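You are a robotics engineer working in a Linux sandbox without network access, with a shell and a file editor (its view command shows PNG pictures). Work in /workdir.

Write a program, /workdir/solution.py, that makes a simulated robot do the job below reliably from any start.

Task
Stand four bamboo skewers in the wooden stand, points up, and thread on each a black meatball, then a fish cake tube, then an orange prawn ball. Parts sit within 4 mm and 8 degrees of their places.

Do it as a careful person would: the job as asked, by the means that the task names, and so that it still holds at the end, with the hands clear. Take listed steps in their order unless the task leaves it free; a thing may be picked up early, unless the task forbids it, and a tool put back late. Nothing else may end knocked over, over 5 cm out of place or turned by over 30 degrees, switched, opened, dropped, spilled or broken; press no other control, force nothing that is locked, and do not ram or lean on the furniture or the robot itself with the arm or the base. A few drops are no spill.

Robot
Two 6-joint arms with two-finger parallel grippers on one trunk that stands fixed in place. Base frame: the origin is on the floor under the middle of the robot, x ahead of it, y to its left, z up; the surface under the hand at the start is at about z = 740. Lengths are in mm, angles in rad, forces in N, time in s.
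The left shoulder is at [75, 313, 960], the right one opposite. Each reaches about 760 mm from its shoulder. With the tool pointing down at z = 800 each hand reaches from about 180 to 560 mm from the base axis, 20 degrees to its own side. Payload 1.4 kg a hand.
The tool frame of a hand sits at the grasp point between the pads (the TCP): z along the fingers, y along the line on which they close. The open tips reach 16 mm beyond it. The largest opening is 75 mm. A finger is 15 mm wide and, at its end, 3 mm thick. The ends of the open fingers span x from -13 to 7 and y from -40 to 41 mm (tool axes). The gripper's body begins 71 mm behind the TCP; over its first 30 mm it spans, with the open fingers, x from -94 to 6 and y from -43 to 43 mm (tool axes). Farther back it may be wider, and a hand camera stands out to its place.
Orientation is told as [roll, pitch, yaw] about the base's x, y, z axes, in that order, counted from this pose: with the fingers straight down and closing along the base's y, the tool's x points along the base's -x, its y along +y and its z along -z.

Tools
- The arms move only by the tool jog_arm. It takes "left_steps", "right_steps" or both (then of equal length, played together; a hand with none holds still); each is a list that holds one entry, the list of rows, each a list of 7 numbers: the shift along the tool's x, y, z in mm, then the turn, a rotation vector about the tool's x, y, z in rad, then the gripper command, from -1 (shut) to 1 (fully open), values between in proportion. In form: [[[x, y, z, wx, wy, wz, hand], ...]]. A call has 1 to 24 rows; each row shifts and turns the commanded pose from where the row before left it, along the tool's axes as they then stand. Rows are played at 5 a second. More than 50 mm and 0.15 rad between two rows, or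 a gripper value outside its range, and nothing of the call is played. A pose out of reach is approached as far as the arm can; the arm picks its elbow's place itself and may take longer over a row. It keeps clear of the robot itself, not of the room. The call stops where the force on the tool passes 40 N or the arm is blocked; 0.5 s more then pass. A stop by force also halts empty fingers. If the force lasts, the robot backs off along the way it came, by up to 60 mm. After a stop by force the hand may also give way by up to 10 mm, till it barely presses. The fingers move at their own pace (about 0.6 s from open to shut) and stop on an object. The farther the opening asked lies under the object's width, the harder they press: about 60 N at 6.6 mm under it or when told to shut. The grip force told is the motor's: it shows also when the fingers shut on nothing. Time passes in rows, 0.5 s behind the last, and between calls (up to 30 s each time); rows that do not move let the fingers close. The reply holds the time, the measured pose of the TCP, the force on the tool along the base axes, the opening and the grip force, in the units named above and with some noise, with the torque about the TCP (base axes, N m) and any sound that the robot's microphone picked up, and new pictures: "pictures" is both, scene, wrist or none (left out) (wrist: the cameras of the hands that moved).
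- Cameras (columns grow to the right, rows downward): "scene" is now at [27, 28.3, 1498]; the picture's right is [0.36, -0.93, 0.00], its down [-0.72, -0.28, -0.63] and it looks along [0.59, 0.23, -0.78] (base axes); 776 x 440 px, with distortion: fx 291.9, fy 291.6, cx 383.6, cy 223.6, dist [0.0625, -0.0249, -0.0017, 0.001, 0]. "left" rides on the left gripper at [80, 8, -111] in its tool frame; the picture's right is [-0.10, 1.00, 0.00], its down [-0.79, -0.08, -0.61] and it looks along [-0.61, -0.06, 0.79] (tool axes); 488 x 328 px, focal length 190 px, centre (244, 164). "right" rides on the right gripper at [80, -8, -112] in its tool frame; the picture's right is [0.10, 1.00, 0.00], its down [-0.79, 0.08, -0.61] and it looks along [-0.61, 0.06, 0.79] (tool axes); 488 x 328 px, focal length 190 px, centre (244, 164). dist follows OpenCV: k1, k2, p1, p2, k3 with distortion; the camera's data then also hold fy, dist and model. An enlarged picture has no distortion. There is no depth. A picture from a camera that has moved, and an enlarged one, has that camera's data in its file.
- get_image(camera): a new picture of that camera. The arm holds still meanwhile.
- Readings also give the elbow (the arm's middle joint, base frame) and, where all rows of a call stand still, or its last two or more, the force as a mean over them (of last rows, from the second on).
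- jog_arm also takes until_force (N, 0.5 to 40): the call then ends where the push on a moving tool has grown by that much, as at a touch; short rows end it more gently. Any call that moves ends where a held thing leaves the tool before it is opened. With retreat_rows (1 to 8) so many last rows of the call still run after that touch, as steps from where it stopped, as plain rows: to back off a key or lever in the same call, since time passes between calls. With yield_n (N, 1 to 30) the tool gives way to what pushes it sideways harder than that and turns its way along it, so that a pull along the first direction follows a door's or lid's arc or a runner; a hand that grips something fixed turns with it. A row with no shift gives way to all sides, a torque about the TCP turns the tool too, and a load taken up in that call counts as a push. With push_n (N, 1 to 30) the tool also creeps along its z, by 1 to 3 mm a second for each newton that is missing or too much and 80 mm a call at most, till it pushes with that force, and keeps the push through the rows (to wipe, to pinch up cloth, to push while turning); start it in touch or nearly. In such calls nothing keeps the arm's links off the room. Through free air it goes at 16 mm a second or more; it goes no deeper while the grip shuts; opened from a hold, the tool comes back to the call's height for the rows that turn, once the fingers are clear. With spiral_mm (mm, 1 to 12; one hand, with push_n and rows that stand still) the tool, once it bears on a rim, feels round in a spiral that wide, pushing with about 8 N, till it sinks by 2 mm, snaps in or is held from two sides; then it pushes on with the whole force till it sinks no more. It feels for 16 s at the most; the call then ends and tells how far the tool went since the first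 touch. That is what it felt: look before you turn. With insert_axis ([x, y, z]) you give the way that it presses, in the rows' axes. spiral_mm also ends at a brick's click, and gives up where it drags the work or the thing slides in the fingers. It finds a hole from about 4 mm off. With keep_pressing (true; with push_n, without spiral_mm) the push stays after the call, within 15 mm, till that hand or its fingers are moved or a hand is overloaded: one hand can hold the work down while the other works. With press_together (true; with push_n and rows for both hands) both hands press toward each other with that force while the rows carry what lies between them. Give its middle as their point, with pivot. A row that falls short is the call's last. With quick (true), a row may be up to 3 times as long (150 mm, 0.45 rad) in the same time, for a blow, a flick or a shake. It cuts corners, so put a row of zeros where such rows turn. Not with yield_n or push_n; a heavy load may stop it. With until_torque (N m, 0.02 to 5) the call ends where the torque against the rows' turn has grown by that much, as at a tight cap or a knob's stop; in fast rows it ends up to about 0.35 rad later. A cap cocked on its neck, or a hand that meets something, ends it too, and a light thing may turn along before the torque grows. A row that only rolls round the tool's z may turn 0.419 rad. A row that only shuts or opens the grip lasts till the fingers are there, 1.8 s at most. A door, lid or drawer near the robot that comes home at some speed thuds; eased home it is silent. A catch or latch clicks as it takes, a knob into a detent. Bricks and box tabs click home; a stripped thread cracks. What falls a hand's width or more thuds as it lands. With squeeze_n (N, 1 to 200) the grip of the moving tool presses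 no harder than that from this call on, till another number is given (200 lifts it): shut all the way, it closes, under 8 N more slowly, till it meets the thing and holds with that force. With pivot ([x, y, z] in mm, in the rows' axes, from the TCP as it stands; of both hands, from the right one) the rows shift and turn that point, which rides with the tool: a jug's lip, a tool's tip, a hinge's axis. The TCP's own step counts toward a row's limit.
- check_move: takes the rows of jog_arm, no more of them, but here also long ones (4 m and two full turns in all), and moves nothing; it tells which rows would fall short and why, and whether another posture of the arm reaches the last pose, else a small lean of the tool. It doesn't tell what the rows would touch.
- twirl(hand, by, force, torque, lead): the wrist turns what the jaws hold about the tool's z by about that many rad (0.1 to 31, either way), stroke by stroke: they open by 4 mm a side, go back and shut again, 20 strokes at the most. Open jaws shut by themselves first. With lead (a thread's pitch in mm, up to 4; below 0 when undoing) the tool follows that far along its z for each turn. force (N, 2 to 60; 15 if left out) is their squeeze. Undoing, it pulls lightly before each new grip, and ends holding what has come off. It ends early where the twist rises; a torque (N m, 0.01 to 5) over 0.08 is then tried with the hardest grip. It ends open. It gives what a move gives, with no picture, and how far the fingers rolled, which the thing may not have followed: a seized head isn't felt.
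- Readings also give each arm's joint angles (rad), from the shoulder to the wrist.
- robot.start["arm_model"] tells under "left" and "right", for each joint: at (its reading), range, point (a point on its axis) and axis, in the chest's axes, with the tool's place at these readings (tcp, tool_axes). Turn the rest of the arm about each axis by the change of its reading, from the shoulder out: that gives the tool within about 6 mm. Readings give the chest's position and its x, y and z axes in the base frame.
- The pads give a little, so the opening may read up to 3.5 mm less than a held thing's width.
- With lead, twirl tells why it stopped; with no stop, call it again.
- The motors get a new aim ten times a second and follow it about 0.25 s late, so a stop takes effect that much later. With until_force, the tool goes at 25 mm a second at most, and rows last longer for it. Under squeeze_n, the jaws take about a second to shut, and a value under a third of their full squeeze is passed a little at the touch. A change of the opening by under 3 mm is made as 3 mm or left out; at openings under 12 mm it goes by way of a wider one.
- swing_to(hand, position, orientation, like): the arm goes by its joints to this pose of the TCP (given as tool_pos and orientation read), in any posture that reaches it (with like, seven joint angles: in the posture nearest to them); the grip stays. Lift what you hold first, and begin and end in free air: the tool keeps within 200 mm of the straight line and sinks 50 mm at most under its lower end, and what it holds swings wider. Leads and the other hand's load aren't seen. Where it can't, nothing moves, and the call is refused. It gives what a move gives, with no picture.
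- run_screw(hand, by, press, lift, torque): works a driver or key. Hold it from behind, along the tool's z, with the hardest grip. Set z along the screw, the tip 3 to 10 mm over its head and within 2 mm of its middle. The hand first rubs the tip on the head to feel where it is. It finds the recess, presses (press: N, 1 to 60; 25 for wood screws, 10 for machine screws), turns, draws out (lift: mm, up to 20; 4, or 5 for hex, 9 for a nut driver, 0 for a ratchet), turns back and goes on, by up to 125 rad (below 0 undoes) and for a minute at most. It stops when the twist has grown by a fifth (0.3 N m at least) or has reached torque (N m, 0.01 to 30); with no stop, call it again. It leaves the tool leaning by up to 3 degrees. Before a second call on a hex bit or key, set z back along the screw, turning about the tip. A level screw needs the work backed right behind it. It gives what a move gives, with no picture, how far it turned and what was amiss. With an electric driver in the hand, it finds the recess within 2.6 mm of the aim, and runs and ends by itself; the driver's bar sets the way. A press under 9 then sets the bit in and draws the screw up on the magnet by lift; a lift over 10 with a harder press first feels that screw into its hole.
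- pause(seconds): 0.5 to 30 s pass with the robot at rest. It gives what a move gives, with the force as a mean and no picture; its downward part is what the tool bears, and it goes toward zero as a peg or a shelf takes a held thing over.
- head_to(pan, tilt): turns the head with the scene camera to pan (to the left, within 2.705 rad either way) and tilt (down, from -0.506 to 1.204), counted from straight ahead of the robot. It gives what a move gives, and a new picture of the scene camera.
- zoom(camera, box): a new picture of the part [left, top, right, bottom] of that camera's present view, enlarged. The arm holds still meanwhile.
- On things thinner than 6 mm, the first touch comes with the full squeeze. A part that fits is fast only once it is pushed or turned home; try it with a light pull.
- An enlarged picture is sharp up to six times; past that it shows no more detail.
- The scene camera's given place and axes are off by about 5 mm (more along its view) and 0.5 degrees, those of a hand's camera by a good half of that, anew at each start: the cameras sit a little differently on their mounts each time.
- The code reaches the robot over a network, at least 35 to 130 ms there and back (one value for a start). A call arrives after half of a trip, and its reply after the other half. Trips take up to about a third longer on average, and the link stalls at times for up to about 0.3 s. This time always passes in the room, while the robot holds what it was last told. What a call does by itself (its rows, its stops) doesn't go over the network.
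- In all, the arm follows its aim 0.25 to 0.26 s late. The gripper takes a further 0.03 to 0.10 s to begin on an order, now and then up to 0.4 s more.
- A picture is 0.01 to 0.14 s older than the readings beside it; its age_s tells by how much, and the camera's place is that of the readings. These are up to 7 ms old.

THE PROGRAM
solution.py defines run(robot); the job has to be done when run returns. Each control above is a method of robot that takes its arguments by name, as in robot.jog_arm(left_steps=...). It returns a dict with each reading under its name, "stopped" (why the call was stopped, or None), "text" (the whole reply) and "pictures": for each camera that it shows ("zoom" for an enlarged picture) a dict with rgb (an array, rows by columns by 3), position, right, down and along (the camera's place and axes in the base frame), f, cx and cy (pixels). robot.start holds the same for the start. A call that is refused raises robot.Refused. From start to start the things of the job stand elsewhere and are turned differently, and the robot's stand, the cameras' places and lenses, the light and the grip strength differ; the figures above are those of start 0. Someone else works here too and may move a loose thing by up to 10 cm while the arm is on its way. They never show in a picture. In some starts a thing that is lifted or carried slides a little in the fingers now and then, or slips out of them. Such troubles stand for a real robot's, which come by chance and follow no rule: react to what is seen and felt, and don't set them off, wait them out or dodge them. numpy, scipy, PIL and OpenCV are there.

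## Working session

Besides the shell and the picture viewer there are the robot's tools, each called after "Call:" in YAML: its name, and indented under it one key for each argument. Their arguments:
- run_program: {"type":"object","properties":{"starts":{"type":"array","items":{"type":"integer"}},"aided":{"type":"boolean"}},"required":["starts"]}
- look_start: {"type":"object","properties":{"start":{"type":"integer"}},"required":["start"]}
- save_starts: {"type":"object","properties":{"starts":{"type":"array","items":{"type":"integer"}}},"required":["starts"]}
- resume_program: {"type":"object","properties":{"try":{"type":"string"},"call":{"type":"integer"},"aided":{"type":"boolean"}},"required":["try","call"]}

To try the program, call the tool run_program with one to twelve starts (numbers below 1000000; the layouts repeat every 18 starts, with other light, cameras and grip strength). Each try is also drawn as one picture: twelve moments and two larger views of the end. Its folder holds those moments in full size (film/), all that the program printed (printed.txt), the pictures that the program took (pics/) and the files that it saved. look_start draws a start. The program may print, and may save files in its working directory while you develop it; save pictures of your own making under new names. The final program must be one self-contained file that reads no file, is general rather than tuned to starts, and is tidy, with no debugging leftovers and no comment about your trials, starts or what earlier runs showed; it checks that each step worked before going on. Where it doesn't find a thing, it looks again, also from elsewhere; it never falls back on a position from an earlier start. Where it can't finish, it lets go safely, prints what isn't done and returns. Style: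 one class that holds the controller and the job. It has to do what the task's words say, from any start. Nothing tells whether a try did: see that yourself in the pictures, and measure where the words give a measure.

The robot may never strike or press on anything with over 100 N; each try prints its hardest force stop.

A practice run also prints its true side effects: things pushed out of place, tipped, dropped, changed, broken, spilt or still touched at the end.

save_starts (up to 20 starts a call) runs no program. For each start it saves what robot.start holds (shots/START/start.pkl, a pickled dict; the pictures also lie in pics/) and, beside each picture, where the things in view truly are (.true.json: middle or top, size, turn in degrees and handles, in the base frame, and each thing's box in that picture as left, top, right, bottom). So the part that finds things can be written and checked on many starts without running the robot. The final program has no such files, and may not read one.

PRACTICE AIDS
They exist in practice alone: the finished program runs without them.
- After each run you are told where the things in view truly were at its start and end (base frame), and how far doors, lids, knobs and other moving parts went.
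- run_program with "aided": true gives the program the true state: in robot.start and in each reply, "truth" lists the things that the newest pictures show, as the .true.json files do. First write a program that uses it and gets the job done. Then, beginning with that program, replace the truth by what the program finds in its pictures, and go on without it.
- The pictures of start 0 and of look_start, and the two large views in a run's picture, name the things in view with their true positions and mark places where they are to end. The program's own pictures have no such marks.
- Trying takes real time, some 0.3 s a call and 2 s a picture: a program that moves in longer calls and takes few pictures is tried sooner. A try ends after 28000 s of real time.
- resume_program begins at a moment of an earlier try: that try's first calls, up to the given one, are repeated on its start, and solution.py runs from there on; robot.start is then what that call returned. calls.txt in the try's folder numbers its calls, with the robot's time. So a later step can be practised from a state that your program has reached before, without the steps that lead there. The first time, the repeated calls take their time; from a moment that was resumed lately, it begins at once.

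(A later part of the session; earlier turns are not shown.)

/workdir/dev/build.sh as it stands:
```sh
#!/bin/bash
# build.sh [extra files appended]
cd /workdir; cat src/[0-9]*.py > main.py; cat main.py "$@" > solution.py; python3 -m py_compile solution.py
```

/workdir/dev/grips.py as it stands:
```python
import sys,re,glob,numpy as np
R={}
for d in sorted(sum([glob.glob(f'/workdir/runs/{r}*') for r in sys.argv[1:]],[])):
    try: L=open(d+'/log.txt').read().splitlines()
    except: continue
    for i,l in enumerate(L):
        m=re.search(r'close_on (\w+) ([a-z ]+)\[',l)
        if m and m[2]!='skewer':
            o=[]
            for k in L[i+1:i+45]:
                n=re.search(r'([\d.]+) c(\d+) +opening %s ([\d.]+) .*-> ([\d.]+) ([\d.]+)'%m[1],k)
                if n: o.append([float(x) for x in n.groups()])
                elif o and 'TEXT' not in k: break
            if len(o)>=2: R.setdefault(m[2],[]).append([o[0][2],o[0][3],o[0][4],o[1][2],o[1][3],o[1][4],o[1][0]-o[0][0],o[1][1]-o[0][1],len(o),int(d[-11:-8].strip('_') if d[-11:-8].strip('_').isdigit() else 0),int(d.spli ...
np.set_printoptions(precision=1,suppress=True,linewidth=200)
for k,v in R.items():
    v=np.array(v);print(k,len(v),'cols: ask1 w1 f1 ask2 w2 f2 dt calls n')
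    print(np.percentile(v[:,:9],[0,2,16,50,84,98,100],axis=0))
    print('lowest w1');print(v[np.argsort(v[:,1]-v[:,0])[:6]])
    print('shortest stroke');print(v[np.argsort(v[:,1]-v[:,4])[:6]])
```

```bash
cd /workdir && cat solution.py | head -20; dev/build.sh; md5sum solution.py; ls dev; ls runs | awk -F_ '{print $1}' | sort | uniq -c | tr '\n' ' '; cat dev/probe.py; cat dev/feel.py; cat src/00_head.py
```

```text
def run(robot):
    print(" | ".join(l for l in robot.start["text"].splitlines() if l.startswith(("right_", "clock", "stop", "sound", "hear")) and "elbow" not in l))
519d9ba9754d4349d9cfc6f904d661c6  solution.py
ba.py
base.py
bias.py
blobt.py
build.sh
curve.py
dips.py
ed.py
endtilt.py
fake.py
fault.py
feel.py
fing.pkl
fitk.py
ftest.py
ftest2.py
gaps.py
grips.py
hooks.py
kin.py
kinsim.py
kp.py
lean.py
lk.py
lookstat.py
mont.py
offs.py
p1.py
p2.py
p3.py
p4.py
pnp.py
pnp2.py
probe.py
reload.py
relook.py
shares.py
sights.py
slides.py
sum.py
t1.py
t2.py
t3.py
t4.py
t5.py
t6.py
tilts.py
vis.py
zz.py
      1 002       1 003       1 004       2 005       8 006       1 007       1 008       1 009       1 010       2 011       1 012       1 013       1 014       1 015       1 016       1 017       4 018       1 019       1 020       1 021       1 022       2 023       1 024       1 025       4 026       6 027       6 028       6 029       6 030       6 031       6 032       3 033       1 034       5 035       1 036       4 037       6 038       6 039       6 040       6 041       6 042       1 043       1 044 def run(robot):
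    print(robot.start["text"])
import sys,re,glob,numpy as np
tot=0;low=0;carries=0;msgs=0
for d in sorted(sum([glob.glob(f'/workdir/runs/{r}*') for r in sys.argv[1:]],[])):
    L=open(d+'/log.txt').read().splitlines();cur=None
    for l in L:
        m=re.search(r'close_on (\w+) ([a-z ]+)\[',l)
        if m: cur=[m[1],m[2],[],False,l[:13]]
        if cur and 'opening '+cur[0] in l and float(l.split('->')[1].split()[1])>0.4: cur[3]=True
        if cur and cur[3]:
            m=re.search(r'drive %s .* w ([\d.]+) ([\d.]+)(.*)'%cur[0],l)
            if m: cur[2].append((m[2]+('!' if m[3].strip() else '')))
            m=re.search(r'fit#\d+ %s share ([\d.]+)'%cur[1],l)
            if m and (not cur[2] or not cur[2][-1].startswith('s')): cur[2].append('s'+m[1])
            if 'let_go' in l or 'STEP' in l and False:
                f=[float(x.strip('!')) for x in cur[2] if x[0]!='s'];carries+=1
                if min(f,default=1)<=0.4 or any('!' in x for x in cur[2]): print(d[-11:],cur[4],cur[1],' '.join(cur[2]))
                cur=None
print(carries)
"""Stand four skewers in the wooden stand and thread a meatball, a tube and a prawn ball on each.

Lengths are in mm and angles in rad; poses are 4 x 4 matrices in the base frame.
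The arm's readings are several degrees off, so every hand picture is matched to the edges of
the stand, holder and board, and a Kalman filter learns each arm's errors from the matches.
"""
from functools import partial
from itertools import product
from types import SimpleNamespace as Record

import cv2
import numpy as np
from scipy.linalg import block_diag
from scipy.ndimage import map_coordinates, maximum_filter1d
from scipy.spatial.distance import cdist
from scipy.spatial.transform import Rotation

DEG = np.pi / 180
UP = np.array([0.0, 0.0, 1.0])
TOOL_DOWN = np.diag([-1.0, 1.0, -1.0])
JOINTS = [0, 1, 3, 4, 5, 6]

# The kit. Boxes are (low corner, high corner) about their own middle, with z over the floor.
COUNT = 4
TABLE_Z = 740.0
BOARD_Z = 750.0
STAND = np.array([[-44.9, -115.0, 751.9], [44.9, 115.0, 787.5]])
LABEL = np.array([[-37.15, -50.25, 788.15], [-18.85, 50.25, 788.15]])
HOLDER = np.array([[-14.0, -79.8, 750.3], [14.0, 79.8, 785.7]])
BOARD = np.array([[-159.0, -359.0, TABLE_Z], [158.6, 359.0, 749.7]])
BOARD_FROM_HOLDER = np.array([-110.0, 240.2, 0.0])
STAND_SLOTS = (75.0, 25.0, -25.0, -75.0)
HOLDER_SLOTS = (-59.8, -19.8, 20.2, 60.2)
CARD = np.array([[180.0, -260.0, TABLE_Z], [300.0, 260.0, 1080.0]])

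# A skewer, along its z from the foot: a flat paddle that is wide along y, then the round shaft.
# Round bodies are rows of (radius, z); hues are the ranges of what the function hues gives.
# The fingers come at a thing with its opening, and hold a piece of food at the width of its grip.
HOLDER_FLOOR = 760.0
STAND_FLOOR = 762.0
PADDLE = np.array([[-2.0, -5.5, 0.0], [2.0, 5.5, 50.0]])
TIP = np.array([0.0, 0.0, 148.0])
SKEWER = Record(name="skewer", body=[(2, 50), (2, 140), (0.6, 148)], opening=16.0,
                hues=[(-0.01, 0.16), (0.08, 0.45)])

# The food in the order of threading; its hole runs along z. It is let go of at one height on the
# skewer (release) and slides to another (seat).
# tint holds the ranges of the median hues and of the median brightness against the surroundings.
FOOD_OPENING = 39.0
BALL = [(13.25 * np.sin(a), 13.25 * np.cos(a)) for a in np.linspace(20, 160, 15) * DEG]
MEATBALL = Record(name="meatball", body=BALL, radius=13.25, half=12.5, seat=62.0, release=89.5,
                  opening=FOOD_OPENING, grip=24.5,
                  hues=[(-0.06, 0.06), (-0.08, 0.08)], tint=[(-0.05, 0.06), (-0.06, 0.07), (0.0, 0.55)])
TUBE = Record(name="fish cake tube", body=[(9.3, 13), (10.8, 11), (10.8, -11), (9.3, -13)],
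              radius=10.8, half=13.0, seat=87.5, release=89.5, opening=FOOD_OPENING, grip=20.0,
              hues=[(-0.02, 0.3), (0.02, 0.4)], tint=[(0.02, 0.13), (0.035, 0.16), (0.35, 1.5)])
PRAWN = Record(name="prawn ball", body=BALL, radius=13.25, half=12.5, seat=113.0, release=114.5,
               opening=FOOD_OPENING, grip=25.8,
               hues=[(0.1, 0.45), (0.12, 0.7)], tint=[(0.15, 0.4), (0.18, 0.6), (0.25, 1.5)])
FOOD = (MEATBALL, TUBE, PRAWN)
TUBE_BORE = 5.0
HOLE_PLAY = 1.3
```

```bash
cd /workdir && cat dev/hooks.py; python3 dev/grips.py 038 039 040 041 | head -80
```

```text
import pickle, traceback, time as _time, builtins
np.set_printoptions(precision=2, suppress=True, linewidth=220)
KEEP_VIEWS = True
RESUME = None
import io
CONSTS = dict(SKEWER=SKEWER, MEATBALL=MEATBALL, TUBE=TUBE, PRAWN=PRAWN)
class Spy:
    def __init__(s, r): s.r = r; s.start = r.start; s.truth = []; s.Refused = r.Refused; s.calls = 0; s.pics = 0
    def __getattr__(s, n):
        def f(**k):
            out = getattr(s.r, n)(**k); s.calls += 1; s.pics += len(out.get('pictures') or {})
            if out.get('truth') and out.get('pictures'): s.truth = out['truth']
            return out
        return f
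def fmt(x):
    if isinstance(x, Record):
        if hasattr(x, 'side'): return x.name
        if hasattr(x, 'kind'): return '%s%s' % (x.kind.name, np.round(x.pose[:3, 3], 1))
        if hasattr(x, 'body'): return x.name
        if hasattr(x, 'score'): return 'plan(%s %s %.2f)' % (x.arm.name, fmt(x.part), x.score)
        return 'view'
    if isinstance(x, np.ndarray):
        if x.shape == (4, 4): return 'P%s z%s' % (np.round(x[:3, 3], 1), np.round(x[:3, 2], 3))
        if x.size > 8: return 'array'
        return str(x)
    if isinstance(x, (list, tuple)): return '[' + ','.join(map(fmt, x)) + ']'
    if isinstance(x, float): return '%.2f' % x
    return str(x)[:30]
class Dev(SkewerJob):
    depth = 0
    def say(s, *a):
        s.logf.write('%6.1f c%-4d %s%s\n' % (s.reply['clock'], s.robot.calls, ' ' * s.depth, ' '.join(map(str, a)))); s.logf.flush()
    def __init__(s, robot):
        s.logf = open('log.txt', 'w'); s.kept = []; s.W = None
        s.images, s.packs, s.snaps = {}, [], {}
        if RESUME:
            s.robot, s.reply = robot, robot.start; s.restore(*RESUME)
        else: super().__init__(robot)
    def snapshot(s):
        job = s
        class P(pickle.Pickler):
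            def persistent_id(self, o):
                for n, c in CONSTS.items():
                    if o is c: return n
                if isinstance(o, np.ndarray) and o.ndim == 3 and o.size > 100000:
                    if id(o) not in job.images: job.images[id(o)] = (len(job.packs), o); job.packs.append(cv2.imencode('.png', np.clip(o, 0, 255).astype(np.uint8))[1])
                    used.add(id(o)); return job.images[id(o)][0]
        used = set(); f = io.BytesIO()
        P(f).dump({k: v for k, v in vars(s).items() if k not in ('robot', 'logf', 'kept', 'images', 'packs', 'snaps', 'reply', 'troubles')})
        s.images = {k: v for k, v in s.images.items() if k in used}
        s.snaps[s.robot.calls] = f.getvalue()
    def restore(s, run, call):
        snaps, packs = pickle.load(open('/workdir/runs/%s/snaps.pkl' % run, 'rb'))
        class U(pickle.Unpickler):
            def persistent_load(self, n): return CONSTS[n] if isinstance(n, str) else cv2.imdecode(packs[n], cv2.IMREAD_UNCHANGED).astype(np.float32)
        vars(s).update(U(io.BytesIO(snaps[call])).load()); s.robot.calls = call; s.troubles = (RuntimeError, ValueError, s.robot.Refused)
        vars(s).setdefault('doubted', [])
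        for p in s.parts: vars(p).setdefault('sure', True)
    def do_next_step(s):
        s.snapshot(); s.say('STEP'); return super().do_next_step()
    def keep(s, tag, **extra):
        st = {a.name: dict(q=a.q.copy(), read=a.read.copy(), width=a.width, mount=a.mount, errors=a.errors.copy(), play=a.play.copy(), fix=a.tool_fix,
                           load=None if a.load is None else a.load.kind.name, hold=getattr(a, 'hold', None), calibrated=a.calibrated) for a in s.arms}
        things = [(t.kind.name, t.pose.copy()) for t in s.skewers + s.parts]
        s.kept.append(dict(tag=tag, call=s.robot.calls, arms=st, stand=s.stand, holder=s.holder, board=s.board, things=things, truth=s.robot.truth, W=s.world(), **extra))
        return len(s.kept) - 1
    def pack(s, v):
        if not hasattr(v, 'packed'):
            v.packed = cv2.imencode('.png', np.clip(v.rgb, 0, 255).astype(np.uint8))[1]
        return {k: x for k, x in vars(v).items() if k != 'rgb'}
    def world(s):
        if s.stand is None: return None
        if s.W is None and s.scene_fix is not None and s.skewers:
            y0 = min((-40, 60, 110), key=lambda y: abs(y - s.stand[1, 3]))
            s.W = s.stand @ inverse(flat_pose(477, y0, 0))
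        return s.W
    def vs_truth(s, kind, place):
        if s.world() is None: return ''
        name = 'bamboo' if kind is SKEWER else kind.name
        p = carry(place, TIP / 2 if kind is SKEWER else np.zeros(3))
        c = [(carry(s.W, t['centre']), t) for t in s.robot.truth if name in t['name'] and 'centre' in t]
        if not c: return ''
        q, t = min(c, key=lambda c: np.linalg.norm(c[0] - p))
        return 'est-true %s tilt %.1f/%.1f' % (np.round(p - q, 1), np.arccos(min(abs(place[2, 2]), 1)) / DEG, t.get('tilt', -1))
    def fit_thing(s, thing, views, spread, pivot=(0, 0, 0)):
        place, share = super().fit_thing(thing, views, spread, pivot)
        if not getattr(s, 'quiet', False) and (share > 0.3 or s.depth < 1 or not getattr(s, 'surveying', False)):
            n = s.keep('fit', kind=thing.kind.name, before=thing.pose.copy(), place=place, share=share, spread=spread, pivot=np.array(pivot, float),
                       index=[t is thing for t in s.skewers + s.parts], held=[a.name for a in s.arms if a.load is thing], views=[s.pack(v) for v in views] if KEEP_VIEWS else [])
            d = difference(place, thing.pose)
            s.say('fit#%d' % n, thing.kind.name, 'share %.2f' % share, 'moved', d[:3], d[3:] / DEG, s.vs_truth(thing.kind, place))
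        return place, share
    def find_skewers(s, *a):
        s.surveying = True; super().find_skewers(*a); s.surveying = False
    def examine(s, *a):
        s.quiet = True
        part = super().examine(*a)
        s.quiet = False
        if part is not None: s.say('found' if part.sure else 'found DOUBT', fmt(part), part.pose[:3, 2], s.vs_truth(part.kind, part.pose))
        return part
    def look(s, arm):
        a = s.tool(arm); ok = super().look(arm); e = difference(s.tool(arm), a)
        n = s.keep('look', hand=arm.name, ok=ok, views=[s.pack(arm.whole)] if KEEP_VIEWS and not ok else [])
        s.say('look#%d' % n, arm.name, ok, e[:3], e[3:] / DEG)
        return ok
    def drive(s, arm, path):
        q0 = arm.q.copy(); ok = super().drive(arm, path)
        want = s.chain(arm, np.array(path[-1]))[0]; e = difference(s.chain(arm, arm.q)[0], want)
        s.say('drive', arm.name, len(path), 'dq', np.round((path[-1] - q0) * 1000).astype(int), 'err', np.round((arm.q - path[-1]) * 1000, 1), e[:3], 'F', s.reply[arm.name + '_wrist_force'], 'w', arm.width, s.reply[arm.name + '_finger_force'], s.reply['stopped'] or '')
        return ok
    def verdict(s):
        T = s.robot.r.get_image(camera='scene').get('truth')
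        if not T or s.stand is None: return ''
        y0 = min((-40, 60, 110), key=lambda y: abs(y - s.stand[1, 3])); out = []
        for y in STAND_SLOTS:
            for n, z in (('bamboo', 836), ('meatball', 824), ('tube', 849.5), ('prawn', 875)):
                c = [(np.linalg.norm(np.subtract(t['centre'], [477, y0 + y, z])), min(t['tilt'], 180 - t['tilt'])) for t in T if n in t['name'] and 'centre' in t]
                out.append(min(c) if c else (999, 0))
        out = np.array(out); return 'WORST %.1f mm %d deg' % tuple(out.max(0))
    def set_opening(s, arm, opening, *o):
        super().set_opening(arm, opening, *o)
        s.say('opening', arm.name, '%.1f' % opening, o, '->', arm.width, s.reply[arm.name + '_finger_force'], s.reply['stopped'] or '')
    def take_readings(s, reply):
        super().take_readings(reply)
        t = reply.get('text', '')
        for key in ('sound', 'heard', 'thud', 'slid', 'left the'):
            if key in t: s.say('TEXT', ' | '.join(l for l in t.splitlines() if key in l)[:200]); break
def traced(name):
    inner = getattr(SkewerJob, name)
    def f(s, *a, **k):
        s.say(name, *map(fmt, a)); s.depth += 1
        try:
            r = inner(s, *a, **k)
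            if r is not None: s.say('=', fmt(r))
            return r
        except RuntimeError as e:
            if not hasattr(e, 'seen'): e.seen = True; s.say('RAISE', e)
            raise
        finally: s.depth -= 1
    setattr(Dev, name, f)
for _n in ('survey calibrate travel glide settle enter watch fetch_skewer insert_skewer fetch_food thread set_down close_on let_go sight_threading '
           'recover find_fixtures overlook seat straighten give_up inspect').split():
    if hasattr(SkewerJob, _n): traced(_n)
def run(robot):
    j = Dev(Spy(robot)); t0 = _time.process_time()
    try: j.run()
    except Exception: traceback.print_exc(); j.say(traceback.format_exc())
    finally:
        print(j.verdict(), 'clock %.0f calls %d pics %d cpu %.0f' % (j.reply['clock'], j.robot.calls, j.robot.pics, _time.process_time() - t0))
        pickle.dump(j.kept, open('keep.pkl', 'wb')); pickle.dump((j.snaps, j.packs), open('snaps.pkl', 'wb'))
meatball 107 cols: ask1 w1 f1 ask2 w2 f2 dt calls n
[[27.5 27.   0.  24.9 23.8  0.3  0.8  1.   2. ]
 [27.5 27.1  0.  25.  24.   0.5  0.8  1.   2. ]
 [27.5 27.3  0.  25.2 24.6  0.7  0.8  1.   2. ]
 [27.5 27.6  0.1 25.5 24.9  1.2  1.3  1.   2. ]
 [27.5 28.   0.2 25.9 25.2  1.7  1.3  1.   2. ]
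 [27.5 28.1  0.7 26.  25.3  2.3  1.4  1.   2. ]
 [27.5 28.1  1.2 26.  25.4  3.   1.6  1.   5. ]]
lowest w1
[[27.5 27.   0.1 24.9 23.9  2.3  1.3  1.   2.  38.  72. ]
 [27.5 27.1  0.5 25.  24.5  1.3  0.8  1.   2.  41.  90. ]
 [27.5 27.1  0.4 25.  24.4  1.7  1.   1.   2.  41.  93. ]
 [27.5 27.2  0.  25.1 24.4  1.7  1.3  1.   2.  39.  77. ]
 [27.5 27.2  0.4 25.1 24.6  1.9  1.6  1.   2.  40.  84. ]
 [27.5 27.2  0.1 25.1 24.5  1.7  1.   1.   2.  40.  87. ]]
shortest stroke
[[27.5 27.5  0.  25.4 25.   2.   1.2  1.   2.  38.  73. ]
 [27.5 27.9  0.  25.8 25.3  0.9  1.4  1.   2.  39.  79. ]
 [27.5 27.9  0.1 25.8 25.3  1.2  1.4  1.   2.  39.  79. ]
 [27.5 27.2  0.4 25.1 24.6  1.9  1.6  1.   2.  40.  84. ]
 [27.5 27.9  0.  25.8 25.3  1.   1.2  1.   2.  40.  87. ]
 [27.5 27.4  0.1 25.3 24.8  1.   1.4  1.   2.  41.  93. ]]
prawn ball 117 cols: ask1 w1 f1 ask2 w2 f2 dt calls n
[[28.8 28.3  0.  26.2 25.5  0.1  0.8  1.   2. ]
 [28.8 28.3  0.  26.2 25.5  0.1  0.8  1.   2. ]
 [28.8 28.5  0.  26.4 25.8  1.   0.8  1.   2. ]
 [28.8 29.   0.  26.9 26.2  1.8  1.3  1.   2. ]
 [28.8 29.1  0.1 27.  26.4  2.5  1.3  1.   2. ]
 [28.8 29.3  0.2 27.2 26.5  3.3  1.4  1.   5. ]
 [28.8 29.4  0.2 27.3 26.6  3.8  1.5  1.   5. ]]
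lowest w1
[[28.8 28.3  0.1 26.2 25.6  1.5  0.8  1.   2.  38.  73. ]
 [28.8 28.3  0.2 26.2 25.5  1.3  1.3  1.   2.  38.  74. ]
 [28.8 28.3  0.  26.2 25.9  2.1  1.3  1.   2.  39.  81. ]
 [28.8 28.3  0.  26.2 25.8  2.5  1.4  1.   2.  41.  93. ]
 [28.8 28.3  0.  26.2 25.9  3.2  1.3  1.   2.  41.  90. ]
 [28.8 28.3  0.  26.2 25.6  2.5  0.8  1.   2.  40.  87. ]]
shortest stroke
[[28.8 28.5  0.  26.4 26.1  2.7  1.4  1.   2.  38.  71. ]
 [28.8 28.4  0.  26.3 26.   3.8  1.4  1.   2.  39.  79. ]
 [28.8 28.4  0.1 26.3 26.   3.1  1.3  1.   2.  39.  80. ]
 [28.8 28.5  0.  26.4 26.1  2.3  0.8  1.   2.  41.  89. ]
 [28.8 28.5  0.  26.4 26.1  2.4  0.8  1.   2.  41.  89. ]
 [28.8 28.4  0.1 26.3 26.   3.1  0.8  1.   2.  41.  88. ]]
fish cake tube 96 cols: ask1 w1 f1 ask2 w2 f2 dt calls n
[[23.  22.4  0.  20.3 19.8  0.3  0.7  1.   2. ]
 [23.  22.5  0.  20.4 19.8  0.5  0.8  1.   2. ]
 [23.  22.8  0.  20.7 20.   1.   0.8  1.   2. ]
 [23.  23.   0.1 20.9 20.2  1.4  1.3  1.   2. ]
 [23.  23.2  0.1 21.1 20.5  1.9  1.3  1.   2. ]
 [23.  23.4  0.2 21.3 20.7  2.7  1.4  1.   2.3]
 [23.  23.6  0.2 21.5 20.8  3.4  1.5  1.   5. ]]
lowest w1
[[23.  22.4  0.  20.3 19.9  2.7  1.3  1.   2.  39.  81. ]
 [23.  22.5  0.1 20.4 19.8  1.7  1.4  1.   2.  38.  71. ]
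 [23.  22.5  0.  20.4 19.8  1.2  1.3  1.   2.  40.  85. ]
 [23.  22.5  0.2 20.4 19.9  2.1  1.2  1.   2.  41.  91. ]
 [23.  22.6  0.1 20.5 20.3  1.8  1.4  1.   2.  39.  78. ]
 [23.  22.6  0.1 20.5 19.8  2.1  0.8  1.   2.  40.  84. ]]
shortest stroke
[[23.  22.6  0.1 20.5 20.3  1.8  1.4  1.   2.  39.  78. ]
 [23.  23.1  0.1 21.  20.7  3.4  0.8  1.   2.  38.  70. ]
 [23.  23.1  0.1 21.  20.6  1.7  1.3  1.   2.  38.  73. ]
 [23.  23.3  0.2 21.2 20.8  3.2  1.3  1.   2.  38.  72. ]
 [23.  23.1  0.2 21.  20.6  1.   0.8  1.   2.  38.  74. ]
 [23.  22.9  0.  20.8 20.4  2.   1.3  1.   2.  40.  82. ]]
```

```bash
cd /workdir && ls runs | head -40; ls runs/043* runs/044*; for f in dev/p[1-4].py; do echo "== $f"; grep -n -i "squeeze" $f; done; grep -l squeeze runs/*/*.py 2>/dev/null | head
```

```text
002_start1
003_start1
004_start1
005_start1
005_start2
006_start0
006_start13
006_start16
006_start17
006_start3
006_start4
006_start6
006_start9
007_start16
008_start16
009_start6
010_start6
011_start16
011_start6
012_start6
013_start6
014_start16
015_start16
016_start16
017_start16
018_start0
018_start16
018_start6
018_start9
019_start0
020_start0
021_start0
022_start0
023_start0
023_start16
024_start0
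025_start0
026_start0
026_start16
026_start4
runs/043_start94:
calls.txt
film
film.png
printed.txt
solution.py

runs/044_start94:
calls.txt
film
film.png
printed.txt
solution.py
== dev/p1.py
== dev/p2.py
81:        j.set_opening(arm, 0, squeeze_n=SKEWER_SQUEEZE); show(j, arm, V[1], 'shut')
119:            j.set_opening(arm, 0, squeeze_n=FOOD_SQUEEZE); show(j, arm, A[0], 'shut'); close(j, arm, c, 30, 'shutz', kind=kind.name); true(j, kind.name, c)
== dev/p3.py
== dev/p4.py
21:            if name == 'A': r = [g(39, squeeze_n=200), g(t)]
24:            if name == 'D': r = [g(39), g(t, squeeze_n=1.5)]
30:        g(39, squeeze_n=200); j.draw_back(arm)
runs/008_start16/solution.py
runs/009_start6/solution.py
runs/010_start6/solution.py
runs/012_start6/solution.py
runs/013_start6/solution.py
runs/018_start0/solution.py
runs/018_start16/solution.py
runs/018_start6/solution.py
runs/018_start9/solution.py
runs/019_start0/solution.py
```

```bash
cd /workdir && sed -n 395,425p runs/042_start94/calls.txt; for d in runs/00[5-9]* runs/01[0-6]*; do echo "== $d: $(ls $d | tr '\n' ' ')"; head -c 500 $d/printed.txt; done
```

```text
395 495.9 s jog_arm
396 497.0 s jog_arm
397 499.9 s jog_arm
398 500.7 s jog_arm
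399 500.9 s zoom
400 501.1 s zoom
401 507.1 s jog_arm
402 508.0 s jog_arm
403 508.2 s zoom
404 509.9 s jog_arm
405 510.8 s jog_arm
406 511.0 s zoom
407 512.1 s jog_arm
408 513.3 s jog_arm
409 514.4 s jog_arm
410 516.0 s jog_arm
411 517.0 s jog_arm
412 518.1 s jog_arm
413 519.4 s jog_arm
414 520.5 s jog_arm
415 521.7 s jog_arm
416 523.1 s jog_arm
417 524.1 s jog_arm
418 525.0 s jog_arm
419 527.3 s jog_arm
420 532.8 s jog_arm
421 533.8 s jog_arm
422 538.3 s jog_arm
423 538.5 s zoom
424 538.6 s zoom
425 538.8 s zoom
== runs/005_start1: calls.txt data.pkl film film.png pics pnp.pkl pnp2.pkl printed.txt solution.py 
== runs/005_start2: calls.txt data.pkl film film.png pics pnp.pkl pnp2.pkl printed.txt solution.py 
== runs/006_start0: calls.txt data.pkl film film.png pics printed.txt solution.py 
== runs/006_start13: calls.txt data.pkl film film.png pics printed.txt solution.py 
== runs/006_start16: calls.txt data.pkl film film.png pics printed.txt solution.py 
== runs/006_start17: calls.txt data.pkl film film.png pics printed.txt solution.py 
== runs/006_start3: calls.txt data.pkl film film.png pics printed.txt solution.py 
== runs/006_start4: calls.txt data.pkl film film.png pics printed.txt solution.py 
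== runs/006_start6: calls.txt data.pkl film film.png pics printed.txt solution.py 
== runs/006_start9: calls.txt data.pkl film film.png pics printed.txt solution.py 
== runs/007_start16: calls.txt film film.png keep.pkl pics printed.txt solution.py 
park left err [-1.42  2.5  -3.07] [-0.28  0.94 -0.28] F [-3.3, -3.2, -3.0] t 3.8 None w 74.9
park right err [ 2.53  0.78 -4.04] [0.46 0.35 0.14] F [1.6, -2.6, 2.4] t 5.8 None w 74.9
cal left err [-5.44 -1.03 -0.05] [-0.17  0.4   0.22] F [-4.7, 5.5, -2.9] t 11.8 None w 74.9
   look cal True [ 2.65  9.11 -2.16] [ 2.68  2.27 -1.86]
cal left err [0.28 1.69 2.09] [-0.2  -0.3   0.32] F [4.1, -3.6, 0.4] t 14.1 None w 74.9
   look cal True [ 0.17  0.28 -5.29] [ 0.19 -0.03 -0.23]
cal left err [ 1.08 -0. == runs/008_start16: calls.txt film film.png keep.pkl pics printed.txt solution.py 
   look cal True [ 2.76  8.95 -2.33] [ 2.79  2.13 -1.71]
   tips None
   look cal True [ 0.58  0.57 -5.12] [ 0.12  0.09 -0.21]
   tips None
   look cal True [ 1.46 -0.01 -0.64] [ 0.25 -0.02 -0.12]
   tips [-2.53 -3.04  0.37]
   look cal True [-0.47 -0.44 -0.41] [ 0.09 -0.19  0.03]
   tips None
   look cal True [ 0.07 -0.68 -0.4 ] [-0.11  0.12 -0.12]
   tips None
   look cal True [ 0.2   0.09 -0.56] [ 0.08 -0.02 -0.04]
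   tips None
   look watch True [-1.47  0.86 -0.26] [-0.14 -0.19  0.15]
   loo== runs/009_start6: calls.txt film film.png keep.pkl log.txt pics printed.txt solution.py 
Looking again, as the left arm was stopped: stopped in row 1 (left hand): the held thing left the tool; the commanded pose is now the measured one.
Looking again, as the left arm was stopped: stopped in row 2 (left hand): the held thing left the tool; the commanded pose is now the measured one.
Looking again, as the meatball doesn't show in the left hand.
Looking again, as the left arm was stopped: stopped in row 1 (left hand): the held thing left the tool; the commanded pose is now the measured== runs/010_start6: calls.txt film film.png pics printed.txt solution.py 
27.5 32.7/0.1 27.7/0.0 27.7/0.1 27.7/0.1 27.7/0.0
26.5 32.7/0.0 26.6/0.7 26.6/0.2 26.6/0.3 26.6/1.0
26 32.7/0.1 25.8/0.8 25.8/0.3 25.8/0.6 25.8/0.5
25.5 33.1/0.0 23.9/2.6 23.9/2.9 23.9/2.8 23.9/3.1
25 33.1/0.0 25.1/1.0 25.5/1.8 25.5/1.6 25.5/1.6
24.5 33.4/0.0 24.7/1.7 24.7/2.2 24.7/2.0 24.7/2.3
24 32.7/0.1 23.9/3.3 23.9/2.4 23.9/2.7 23.9/2.9
23.5 33.1/0.0 23.6/3.4 23.6/3.0 23.6/3.2 23.6/2.8
23 32.7/0.2 23.2/3.7 23.2/4.1 23.2/3.4 23.2/3.5
== runs/011_start16: calls.txt film film.png keep.pkl log.txt pics printed.txt snaps.pkl solution.py 
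Looking again, as the left arm was stopped: None.
Looking again, as the left arm was stopped: None.
Looking again, as the left arm was stopped: None.
Looking again, as the left arm was stopped: None.
Looking again, as the left arm was stopped: None.
Looking again, as the left arm was stopped: None.
clock 247 calls 158 pics 109 cpu 53
== runs/011_start6: calls.txt film film.png keep.pkl log.txt pics printed.txt snaps.pkl solution.py 
fish cake tube 22.1:21.7/0.0/0.3 21.1:20.9/1.0/1.1 20.6:20.5/0.0/0.0 20.1:20.5/0.0/0.1 19.6:19.8/0.1/0.1 19.1:19.8/0.1/0.0 18.6:18.6/0.1/0.0
Looking again, as the fish cake tube doesn't show in the left hand.
Looking again, as no further fish cake tube was found.
Looking again, as no further fish cake tube was found.
Looking again, as the fish cake tube doesn't show in the left hand.
Looking again, as the fish cake tube doesn't show in the left hand.
Looking again, as no further fish cake tube w== runs/012_start6: calls.txt film film.png pics printed.txt solution.py 
['every row is in reach', 'pictures', 'stopped', 'text']
px 242 x 252
1 39 0 1.70:25.8/1.0 2.80:25.8/1.1 4.40:25.8/0.6 px 250 x 254
1 31 0 1.00:25.1/1.4 2.20:25.1/0.8 3.80:25.1/1.1 px 247 x 252
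2 39 0 1.60:23.2/5.6 2.80:23.2/4.3 4.40:23.2/4.0 px 247 x 251
2 31 0 0.80:25.1/7.4 1.90:22.0/6.1 3.60:22.0/6.0 px 247 x 251
1 31 24 1.00:26.2/1.0 2.10:26.2/0.4 3.70:26.2/1.1 px 246 x 251
2 31 24 1.30:24.3/2.6 2.40:24.3/2.0 4.00:24.3/2.4 px 248 x 250
3 31 0 1.00:22.8/6.2 2.20:22.4/5.0 3.80:22.4/4.4 px 248 == runs/013_start6: calls.txt film film.png pics printed.txt solution.py 
1 30 0 1.4:19.8/0.6>19.8/1.1 1.2:18.6/2.7>18.6/2.4 1.7:19.0/2.7>19.0/2.1 1.4:20.1/1.5>20.5/2.6 1.6:18.6/2.3>18.6/2.4 1.4:20.9/1.5>20.9/1.8 1.5:18.2/2.2>18.2/2.2 1.6:18.6/1.9>18.6/2.4
1.5 30 19.0 1.2:20.1/3.4>20.1/2.2 1.4:18.2/2.1>18.2/2.5 1.4:20.9/1.7>20.9/1.8 1.2:20.1/2.3>20.1/2.4 1.4:20.5/2.1>20.5/2.4 1.4:20.9/1.4>20.9/0.9 1.2:18.2/2.7>18.2/2.7 1.4:20.9/2.3>20.9/2.3
2 27 19.0 1.1:19.4/3.9>19.0/1.9! 1.2:18.6/2.5>18.6/1.9 1.0:19.8/1.7>19.8/1.9 1.1:20.5/2.1>20.5/2.3 1.2:20.9/2.1>20.9/1.7 1.0:20.1== runs/014_start16: calls.txt film film.png pics printed.txt solution.py 
every row is in reach
Traceback (most recent call last):
  File "solution.py", line 1756, in run
    if r['every row is in reach']: break
       ~^^^^^^^^^^^^^^^^^^^^^^^^^
KeyError: 'every row is in reach'
== runs/015_start16: calls.txt film film.png pics printed.txt solution.py 
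left hand would fall short: row 3 (row 3: the arm would meet the robot's body; short by 44.0 mm and 0.0 rad; no clear posture reaches the last pose from here)
790 50 0 y300 x340 ik j3[184 299 978] j4[266 299 960] | y200 x340 cm j3[194 225 981] j4[264 186 959] | y100 x340 cm j3[209 134 988] j4[261  77 955] | y0 x340 cm j3[220  33 993] j4[258 -28 951] | y-100 x340 cm j3[227 -70 997] j4[ 255 -132  948]
790 30 0 y300 x320 cm j3[ 237  299 1020] j4[309 299 975] | y200 x320 cm j3[ 243  214 1021] j4[306== runs/016_start16: calls.txt cm.pkl film film.png pics printed.txt solution.py 
640 every row is in reach
32 left hand would fall short: row # (row #: the arm would meet the robot's body; short by # mm and # rad; no clear posture reaches t
24 right hand would fall short: row # (row #: the arm would meet the robot's body; short by # mm and # rad; no clear posture reaches 
2 left hand would fall short: row #, # (row #: the arm would meet the robot's body; short by # mm and # rad; no clear posture reache
2 right hand would fall short: row #, # (row #: the arm would meet the ro
```

```bash
cd /workdir && cat runs/010_start6/printed.txt; echo; cat runs/012_start6/printed.txt; echo; cat runs/013_start6/printed.txt; echo; cat dev/p4.py; tail -32 runs/012_start6/solution.py;  tail -32 runs/013_start6/solution.py
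```

```text
27.5 32.7/0.1 27.7/0.0 27.7/0.1 27.7/0.1 27.7/0.0
26.5 32.7/0.0 26.6/0.7 26.6/0.2 26.6/0.3 26.6/1.0
26 32.7/0.1 25.8/0.8 25.8/0.3 25.8/0.6 25.8/0.5
25.5 33.1/0.0 23.9/2.6 23.9/2.9 23.9/2.8 23.9/3.1
25 33.1/0.0 25.1/1.0 25.5/1.8 25.5/1.6 25.5/1.6
24.5 33.4/0.0 24.7/1.7 24.7/2.2 24.7/2.0 24.7/2.3
24 32.7/0.1 23.9/3.3 23.9/2.4 23.9/2.7 23.9/2.9
23.5 33.1/0.0 23.6/3.4 23.6/3.0 23.6/3.2 23.6/2.8
23 32.7/0.2 23.2/3.7 23.2/4.1 23.2/3.4 23.2/3.5

['every row is in reach', 'pictures', 'stopped', 'text']
px 242 x 252
1 39 0 1.70:25.8/1.0 2.80:25.8/1.1 4.40:25.8/0.6 px 250 x 254
1 31 0 1.00:25.1/1.4 2.20:25.1/0.8 3.80:25.1/1.1 px 247 x 252
2 39 0 1.60:23.2/5.6 2.80:23.2/4.3 4.40:23.2/4.0 px 247 x 251
2 31 0 0.80:25.1/7.4 1.90:22.0/6.1 3.60:22.0/6.0 px 247 x 251
1 31 24 1.00:26.2/1.0 2.10:26.2/0.4 3.70:26.2/1.1 px 246 x 251
2 31 24 1.30:24.3/2.6 2.40:24.3/2.0 4.00:24.3/2.4 px 248 x 250
3 31 0 1.00:22.8/6.2 2.20:22.4/5.0 3.80:22.4/4.4 px 248 x 250

1 30 0 1.4:19.8/0.6>19.8/1.1 1.2:18.6/2.7>18.6/2.4 1.7:19.0/2.7>19.0/2.1 1.4:20.1/1.5>20.5/2.6 1.6:18.6/2.3>18.6/2.4 1.4:20.9/1.5>20.9/1.8 1.5:18.2/2.2>18.2/2.2 1.6:18.6/1.9>18.6/2.4
1.5 30 19.0 1.2:20.1/3.4>20.1/2.2 1.4:18.2/2.1>18.2/2.5 1.4:20.9/1.7>20.9/1.8 1.2:20.1/2.3>20.1/2.4 1.4:20.5/2.1>20.5/2.4 1.4:20.9/1.4>20.9/0.9 1.2:18.2/2.7>18.2/2.7 1.4:20.9/2.3>20.9/2.3
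2 27 19.0 1.1:19.4/3.9>19.0/1.9! 1.2:18.6/2.5>18.6/1.9 1.0:19.8/1.7>19.8/1.9 1.1:20.5/2.1>20.5/2.3 1.2:20.9/2.1>20.9/1.7 1.0:20.1/2.0>20.1/2.7 1.0:18.6/3.0>18.6/2.6 1.0:20.1/2.7>20.1/2.2 1.2:20.5/2.4>20.5/2.4 1.2:20.9/2.5>20.9/2.5
2 39 19.0 2.0:18.2/2.4>18.2/2.5 2.0:20.9/2.4>20.9/2.9 1.8:20.1/3.1>20.1/3.0 2.0:20.5/2.2>20.5/2.3 1.8:20.9/1.3>20.9/2.1 1.8:20.1/2.2>20.1/1.9 2.1:20.5/2.2>20.5/2.7 2.2:18.2/2.5>18.2/2.5 2.2:18.6/3.2!>19.0/3.7 1.8:20.1/3.0>20.1/2.8
3 30 19.0 1.2:19.8/2.9>19.4/1.3 1.2:20.1/2.2>20.1/2.0 1.4:20.5/1.9>20.5/2.8 1.2:20.1/2.9>19.4/2.8! 1.2:20.1/3.5>20.1/2.6 1.4:20.5/2.6>20.5/2.8 1.5:18.2/2.3!>18.2/2.7 1.4:20.5/2.6>20.5/2.1
2 30 0 1.5:18.2/2.4>18.2/2.3 1.4:20.5/2.3>20.5/2.4 1.6:20.1/3.0>20.1/2.5 1.5:20.5/2.1>20.5/2.9 1.4:20.9/1.3>20.9/1.5
200 39 19.3 1.0:19.4/2.9>19.4/2.5 1.0:19.8/1.8>19.8/3.4 1.2:18.2/3.2>18.2/2.5 1.1:19.8/3.3>19.4/2.3 1.2:17.9/3.9>17.9/3.0 1.0:19.4/2.9>19.4/2.2 1.2:18.2/3.1>18.2/3.4 1.1:19.4/2.6>19.4/2.1

import pickle
def run(robot):
    j = SkewerJob(robot); j.survey(); j.calibrate(j.left); j.calibrate(j.right); D = []
    for part in [p for k in (MEATBALL, TUBE) for p in j.loose_food() if p.kind is k]:
        try:
            plan = j.plan_threading(part, j.threading_scores(j.skewers_to_be()))
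            if not plan.score: continue
            arm, axes = plan.arm, plan.axes; point = 1.5 * UP
            j.approach(arm, part, point, axes, j.way_in(axes)); j.sight(arm, part, point)
            j.glide(arm, gripping(carry(part.pose, point) + 3 * UP, axes)); j.sight(arm, part, point)
            j.settle(arm, GRASP, carry(part.pose, point), (2.0, 1.0, 2.0))
        except RuntimeError as e:
            print(e); j.draw_back(j.busy); continue
        t = 24.8 if part.kind is MEATBALL else 20.0
        def g(w, **k):
            t0 = j.reply['clock']; arm.grip = 2 * w / 75 - 1; j.play_rows(arm, [], 1, **k)
            return arm.width, j.reply[arm.name + '_finger_force'], round(j.reply['clock'] - t0, 1), bool(j.reply['stopped'])
        broke = None; weak = 0
        for n in range(STRATS_N):
            name = 'ABCD'[n % 4]
            if name == 'A': r = [g(39, squeeze_n=200), g(t)]
            if name == 'B': r = [g(39)]; r += [g(t + 3)]; r += [g(arm.width - 0.15 - 1.95)]
            if name == 'C': r = [g(t + 5), g(t)]
            if name == 'D': r = [g(39), g(t, squeeze_n=1.5)]
            j.take_readings(robot.pause(seconds=1.0)); r += [(arm.width, j.reply[arm.name + '_finger_force'], 0, False)]
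            D.append((part.kind.name, id(part), name, r))
            weak = weak + 1 if r[-1][1] < 0.35 else 0
            if weak >= 4: broke = n - 3; break
        print(part.kind.name[:4], arm.name, broke, '' if broke is None else D[-4][2:], '' if broke is None else D[-5][2:] if len(D) > 4 else '')
        g(39, squeeze_n=200); j.draw_back(arm)
        pickle.dump(D, open('grips.pkl', 'wb'))
STRATS_N = 80
import numpy as np, cv2
def run(robot):
    def grip(w, n=1, dz=0, **k):
        return robot.jog_arm(left_steps=[[[0,0,dz,0,0,0,2*w/75-1]]*n], **k)
    def s(r): return '%.2f:%.1f/%.1f' % (r['clock'] - t0, r['left_gripper_width'], r['left_finger_force'])
    def width():
        im = robot.zoom(camera='left', box=[203,126,285,181])['pictures']['zoom']['rgb'][..., 1].astype(np.float32)
        m = cv2.morphologyEx((cv2.GaussianBlur(im,(0,0),1) < 0.42*np.percentile(im, 80)).astype(np.uint8), cv2.MORPH_OPEN, np.ones((9,9)))
        n, lab, st, c = cv2.connectedComponentsWithStats(m)
        k = min(range(1, n), key=lambda k: np.hypot(*(c[k] - [220, 150])))
        return 'px %d x %d' % (st[k, 2], st[k, 3])
    r = robot.check_move(left_steps=[[[0,0,1,0,0,0,0]]]); print(sorted(r)[:30])
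    print(width())
    for sq, w0, w1 in ((1, 39, 0), (1, 31, 0), (2, 39, 0), (2, 31, 0), (1, 31, 24), (2, 31, 24), (3, 31, 0)):
        t0 = grip(w0)['clock']
        out = [s(grip(w1, dz=0.2, squeeze_n=sq))]
        for k in range(8):
            r = robot.get_image(camera='left') if 'left_gripper_width' not in r else robot.check_move(left_steps=[[[0,0,1,0,0,0,0]]])
            if 'left_gripper_width' not in r: break
            out.append(s(r))
        out += [s(grip(w1, 2)), s(grip(w1, 5))]
        grip(39, dz=-0.2); grip(39, 5)
        print(sq, w0, w1, *out, width())
import numpy as np, cv2
def run(robot):
    def grip(w, n=1, dz=0, **k):
        return robot.jog_arm(left_steps=[[[0,0,dz,0,0,0,2*w/75-1]]*n], **k)
    def s(r): return '%.1f/%.1f%s' % (r['left_gripper_width'], r['left_finger_force'], '!' if r['stopped'] else '')
    W = 21.6
    robot.zoom(camera='left', box=[203,126,285,181])
    for sq, w0, w1, n in ((1, 30, 0, 8), (1.5, 30, W - 2.6, 8), (2, 27, W - 2.6, 10), (2, 39, W - 2.6, 10), (3, 30, W - 2.6, 8), (2, 30, 0, 5), (200, 39, W - 2.3, 8)):
        out = []
        for k in range(n):
            t0 = grip(w0)['clock']
            a = grip(w1, squeeze_n=sq); b = grip(w1, 3)
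            out.append('%.1f:%s>%s' % (a['clock'] - t0, s(a), s(b)))
        grip(39); robot.zoom(camera='left', box=[203,126,285,181])
        print(sq, w0, w1, *out)
```

```bash
cd /workdir && cat runs/043_start94/printed.txt; cat runs/044_start94/printed.txt; cat runs/042_start94/printed.txt; cat src/70_job.py
```

```text
clock: 516.0
left_tool_pos: [324.8, 176.1, 1007.6]
left_orientation: [-0.018, -0.885, -0.918]
left_wrist_force: [0.1, -0.8, -0.8]
left_mean force: [0.52, -0.54, -0.38]
left_wrist_torque: [0.06, -0.05, 0.02]
left_gripper_width: 74.5
left_finger_force: 0.1
left_joint angles: [0.202, -0.435, 0.0, 2.236, 0.607, 1.023, -0.51]
left_elbow: [-29.0, 318.1, 1199.0]
right_tool_pos: [395.9, 142.1, 785.2]
right_orientation: [0.007, -0.687, 1.079]
right_wrist_force: [-2.3, -3.4, 1.3]
right_mean force: [-2.81, -3.6, 1.31]
right_wrist_torque: [0.02, -0.1, 0.03]
right_gripper_width: 25.4
right_finger_force: 0.1
right_joint angles: [0.895, 0.873, 0.0, 1.48, 0.11, 1.447, -0.141]
right_elbow: [199.1, -126.2, 1130.0]
right joints allow a turn about the tool's z of: [2.269, -1.92]
chest position: [-0.1, -0.2, 960.1]
chest axes: [[1.0, 0.0, 0.0], [0.0, 1.0, 0.0], [0.0, 0.0, 1.0]]
head pan, tilt: [-0.002, 0.949]
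clock: 514.4 | right_tool_pos: [396.1, 142.2, 785.4] | right_orientation: [0.007, -0.689, 1.079] | right_wrist_force: [-1.0, -1.9, 1.3] | right_mean force: [-2.24, -2.73, 1.28] | right_wrist_torque: [0.01, -0.08, 0.03] | right_gripper_width: 26.9 | right_finger_force: 0.3 | right_joint angles: [0.895, 0.873, 0.0, 1.48, 0.108, 1.447, -0.143]
Looking again, as the right fingers don't feel the meatball.
All four skewers stand in the stand, each with a meatball, a tube and a prawn ball.

    # ------------------------------------------------------------------ the job

    def deliver(self, arm):
        """Bring what an arm holds to its place."""
        if arm.load.kind is SKEWER:
            self.stand_skewer(arm, self.free_slots())
            return
        skewers = [skewer for skewer in self.standing()
                   if skewer.slot == arm.bound_for and len(self.food_on(skewer)) == FOOD.index(arm.load.kind)]
        if not skewers or not self.thread(arm, skewers[0]):
            self.set_down(arm)
            self.survey()

    def move_aside(self, parts):
        """Pick up the first of these parts that can be gripped, to set it down elsewhere. Returns whether one could."""
        for part in parts:
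            plan = self.plan_moving(part)
            if plan.score > 0:
                self.fetch_food(plan, None)
                return True
        return False

    def awkward_food(self):
        """The parts that couldn't be threaded from where they lie once the skewers stand."""
        scores = self.threading_scores(self.skewers_to_be())
        return (part for part in self.loose_food() if part.sure and self.plan_threading(part, scores).score < 0.8)

    def fetch_next_food(self, skewer):
        kind = FOOD[len(self.food_on(skewer))]
        parts = [part for part in self.loose_food() if part.kind is kind]
        parts = [part for part in parts if part.sure] or parts
        if not parts:
            raise RuntimeError(f"no further {kind.name} was found")
        threading_scores = self.threading_scores([skewer], kind)
        plan = max((self.plan_threading(part, threading_scores) for part in parts), key=lambda plan: plan.score)
        if plan.score > 0:
            self.fetch_food(plan, skewer)
            return
        gaps = cdist([other.pose[:3, 3] for other in self.loose_food()], [part.pose[:3, 3] for part in parts]).min(1)
        if not self.move_aside([self.loose_food()[k] for k in np.argsort(gaps) if gaps[k] < 120]):
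            raise RuntimeError(f"no further {kind.name} is within reach")

    def inspect(self):
        """Look at the full stand with all three cameras: every part must be in its seat."""
        middle, views = carry(self.stand, 845 * UP), []
        for arm in (self.busy, self.other(self.busy)):
            self.watch(arm)
        for arm in self.arms:
            self.look(arm)
            views.append(self.look_closely(arm, middle, 140))
        views.append(self.scene_view(middle, 160))
        for skewer in self.standing():
            self.measure_skewer(skewer, views, self.slots()[skewer.slot])
        for part in self.parts:
            if part.skewer is not None and not self.is_seated(part, views):
                raise RuntimeError(f"a {part.kind.name} doesn't show in its seat")

    def misfit(self, skewer):
        """A skewer's lean, or how far a part on it is from its place, as a share of what is allowed."""
        slot = self.slots()[skewer.slot]
        offsets = [part.pose[:3, 3] - carry(slot, part.kind.seat * UP) for part in self.food_on(skewer)]
        return max(angle_between(skewer.pose[:3, 2], UP) / MOST_LEAN, *np.linalg.norm(offsets, axis=1) / MOST_OFFSET)

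    def do_next_step(self):
        """Do the next step of the job. Returns whether there was one."""
        holding = [arm for arm in self.arms if arm.load is not None]
        waiting = sorted(self.standing(), key=lambda skewer: (len(self.food_on(skewer)), skewer.slot))
        if not (self.left.calibrated and self.right.calibrated):
            self.calibrate(self.right if self.left.calibrated else self.left)
        elif holding:
            self.deliver(holding[0])
        elif self.free_slots():
            if waiting or not self.move_aside(self.awkward_food()):
                self.fetch_skewer()
        elif len(self.food_on(waiting[0])) < len(FOOD):
            self.fetch_next_food(waiting[0])
        else:
            self.inspect()
            worst = max(waiting, key=self.misfit)
            if self.misfit(worst) <= 1:
                return False
            self.straighten(worst)
        return True

    def recover(self):
        """Back out of a step that failed. A load that is gone is forgotten; food in doubt will be set down."""
        if self.busy.aim is not None:
            self.busy.shunned.append(self.busy.aim)
        for arm in self.arms:
            self.draw_back(arm)
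            if arm.load is not None and not self.feels_load(arm):
                arm.bound_for = None
                try:
                    self.check_load(arm)
                except RuntimeError:
                    self.forget_load(arm)

    def put_away(self, arm):
        """Empty a hand: food goes on a free spot and a skewer back into the holder."""
        if arm.load is not None and arm.load.kind is SKEWER:
            self.stand_skewer(arm, self.free_holder_slots())
        elif arm.load is not None:
            self.set_down(arm)

    def lower_and_let_go(self, arm):
        """If a hand still holds something, lower that straight down to the table, or until it touches, and open."""
        if arm.load is not None:
            balls = self.placed_spheres(arm.load)
            height = np.min(balls[:, 2] - balls[:, 3] - self.floor_under(balls[:, :3]))
            start = arm.command
            self.play_rows(arm, [shifted(start, -max(height - 10, 0) * UP)], until_force=15)
            self.let_go(arm)
            self.play_rows(arm, [start])

    def finish(self, done):
        """Empty the hands, move them clear, and tell what isn't done."""
        steps = [self.recover]
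        for empty in (self.put_away, self.lower_and_let_go):
            steps += [partial(empty, self.left), partial(empty, self.right), self.park]
        for step in steps:
            try:
                step()
            except self.troubles as trouble:
                print(f"While finishing: {trouble}.")
        if done:
            print("All four skewers stand in the stand, each with a meatball, a tube and a prawn ball.")
            return
        threaded = [part.kind for part in self.parts if part.skewer is not None]
        left = [(COUNT - len(self.standing()), "skewer(s) to stand")]
        left += [(COUNT - sum(kind is other for other in threaded), f"{kind.name}(s) to thread") for kind in FOOD]
        print("Not done:", "".join(f"{count} {what}, " for count, what in left if count) + "the last check.")

    def run(self):
        done, troubles = False, 0
        for _ in range(MOST_STEPS):
            try:
                if not self.surveyed:
                    self.recover()
                    self.survey()
                    self.surveyed = True
                done = not self.do_next_step()
            except self.troubles as trouble:
                print(f"Looking again, as {trouble}.")
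                troubles, self.surveyed = troubles + 1, False
            if done or troubles == MOST_TROUBLES:
                break
        self.finish(done)


def run(robot):
    SkewerJob(robot).run()
```

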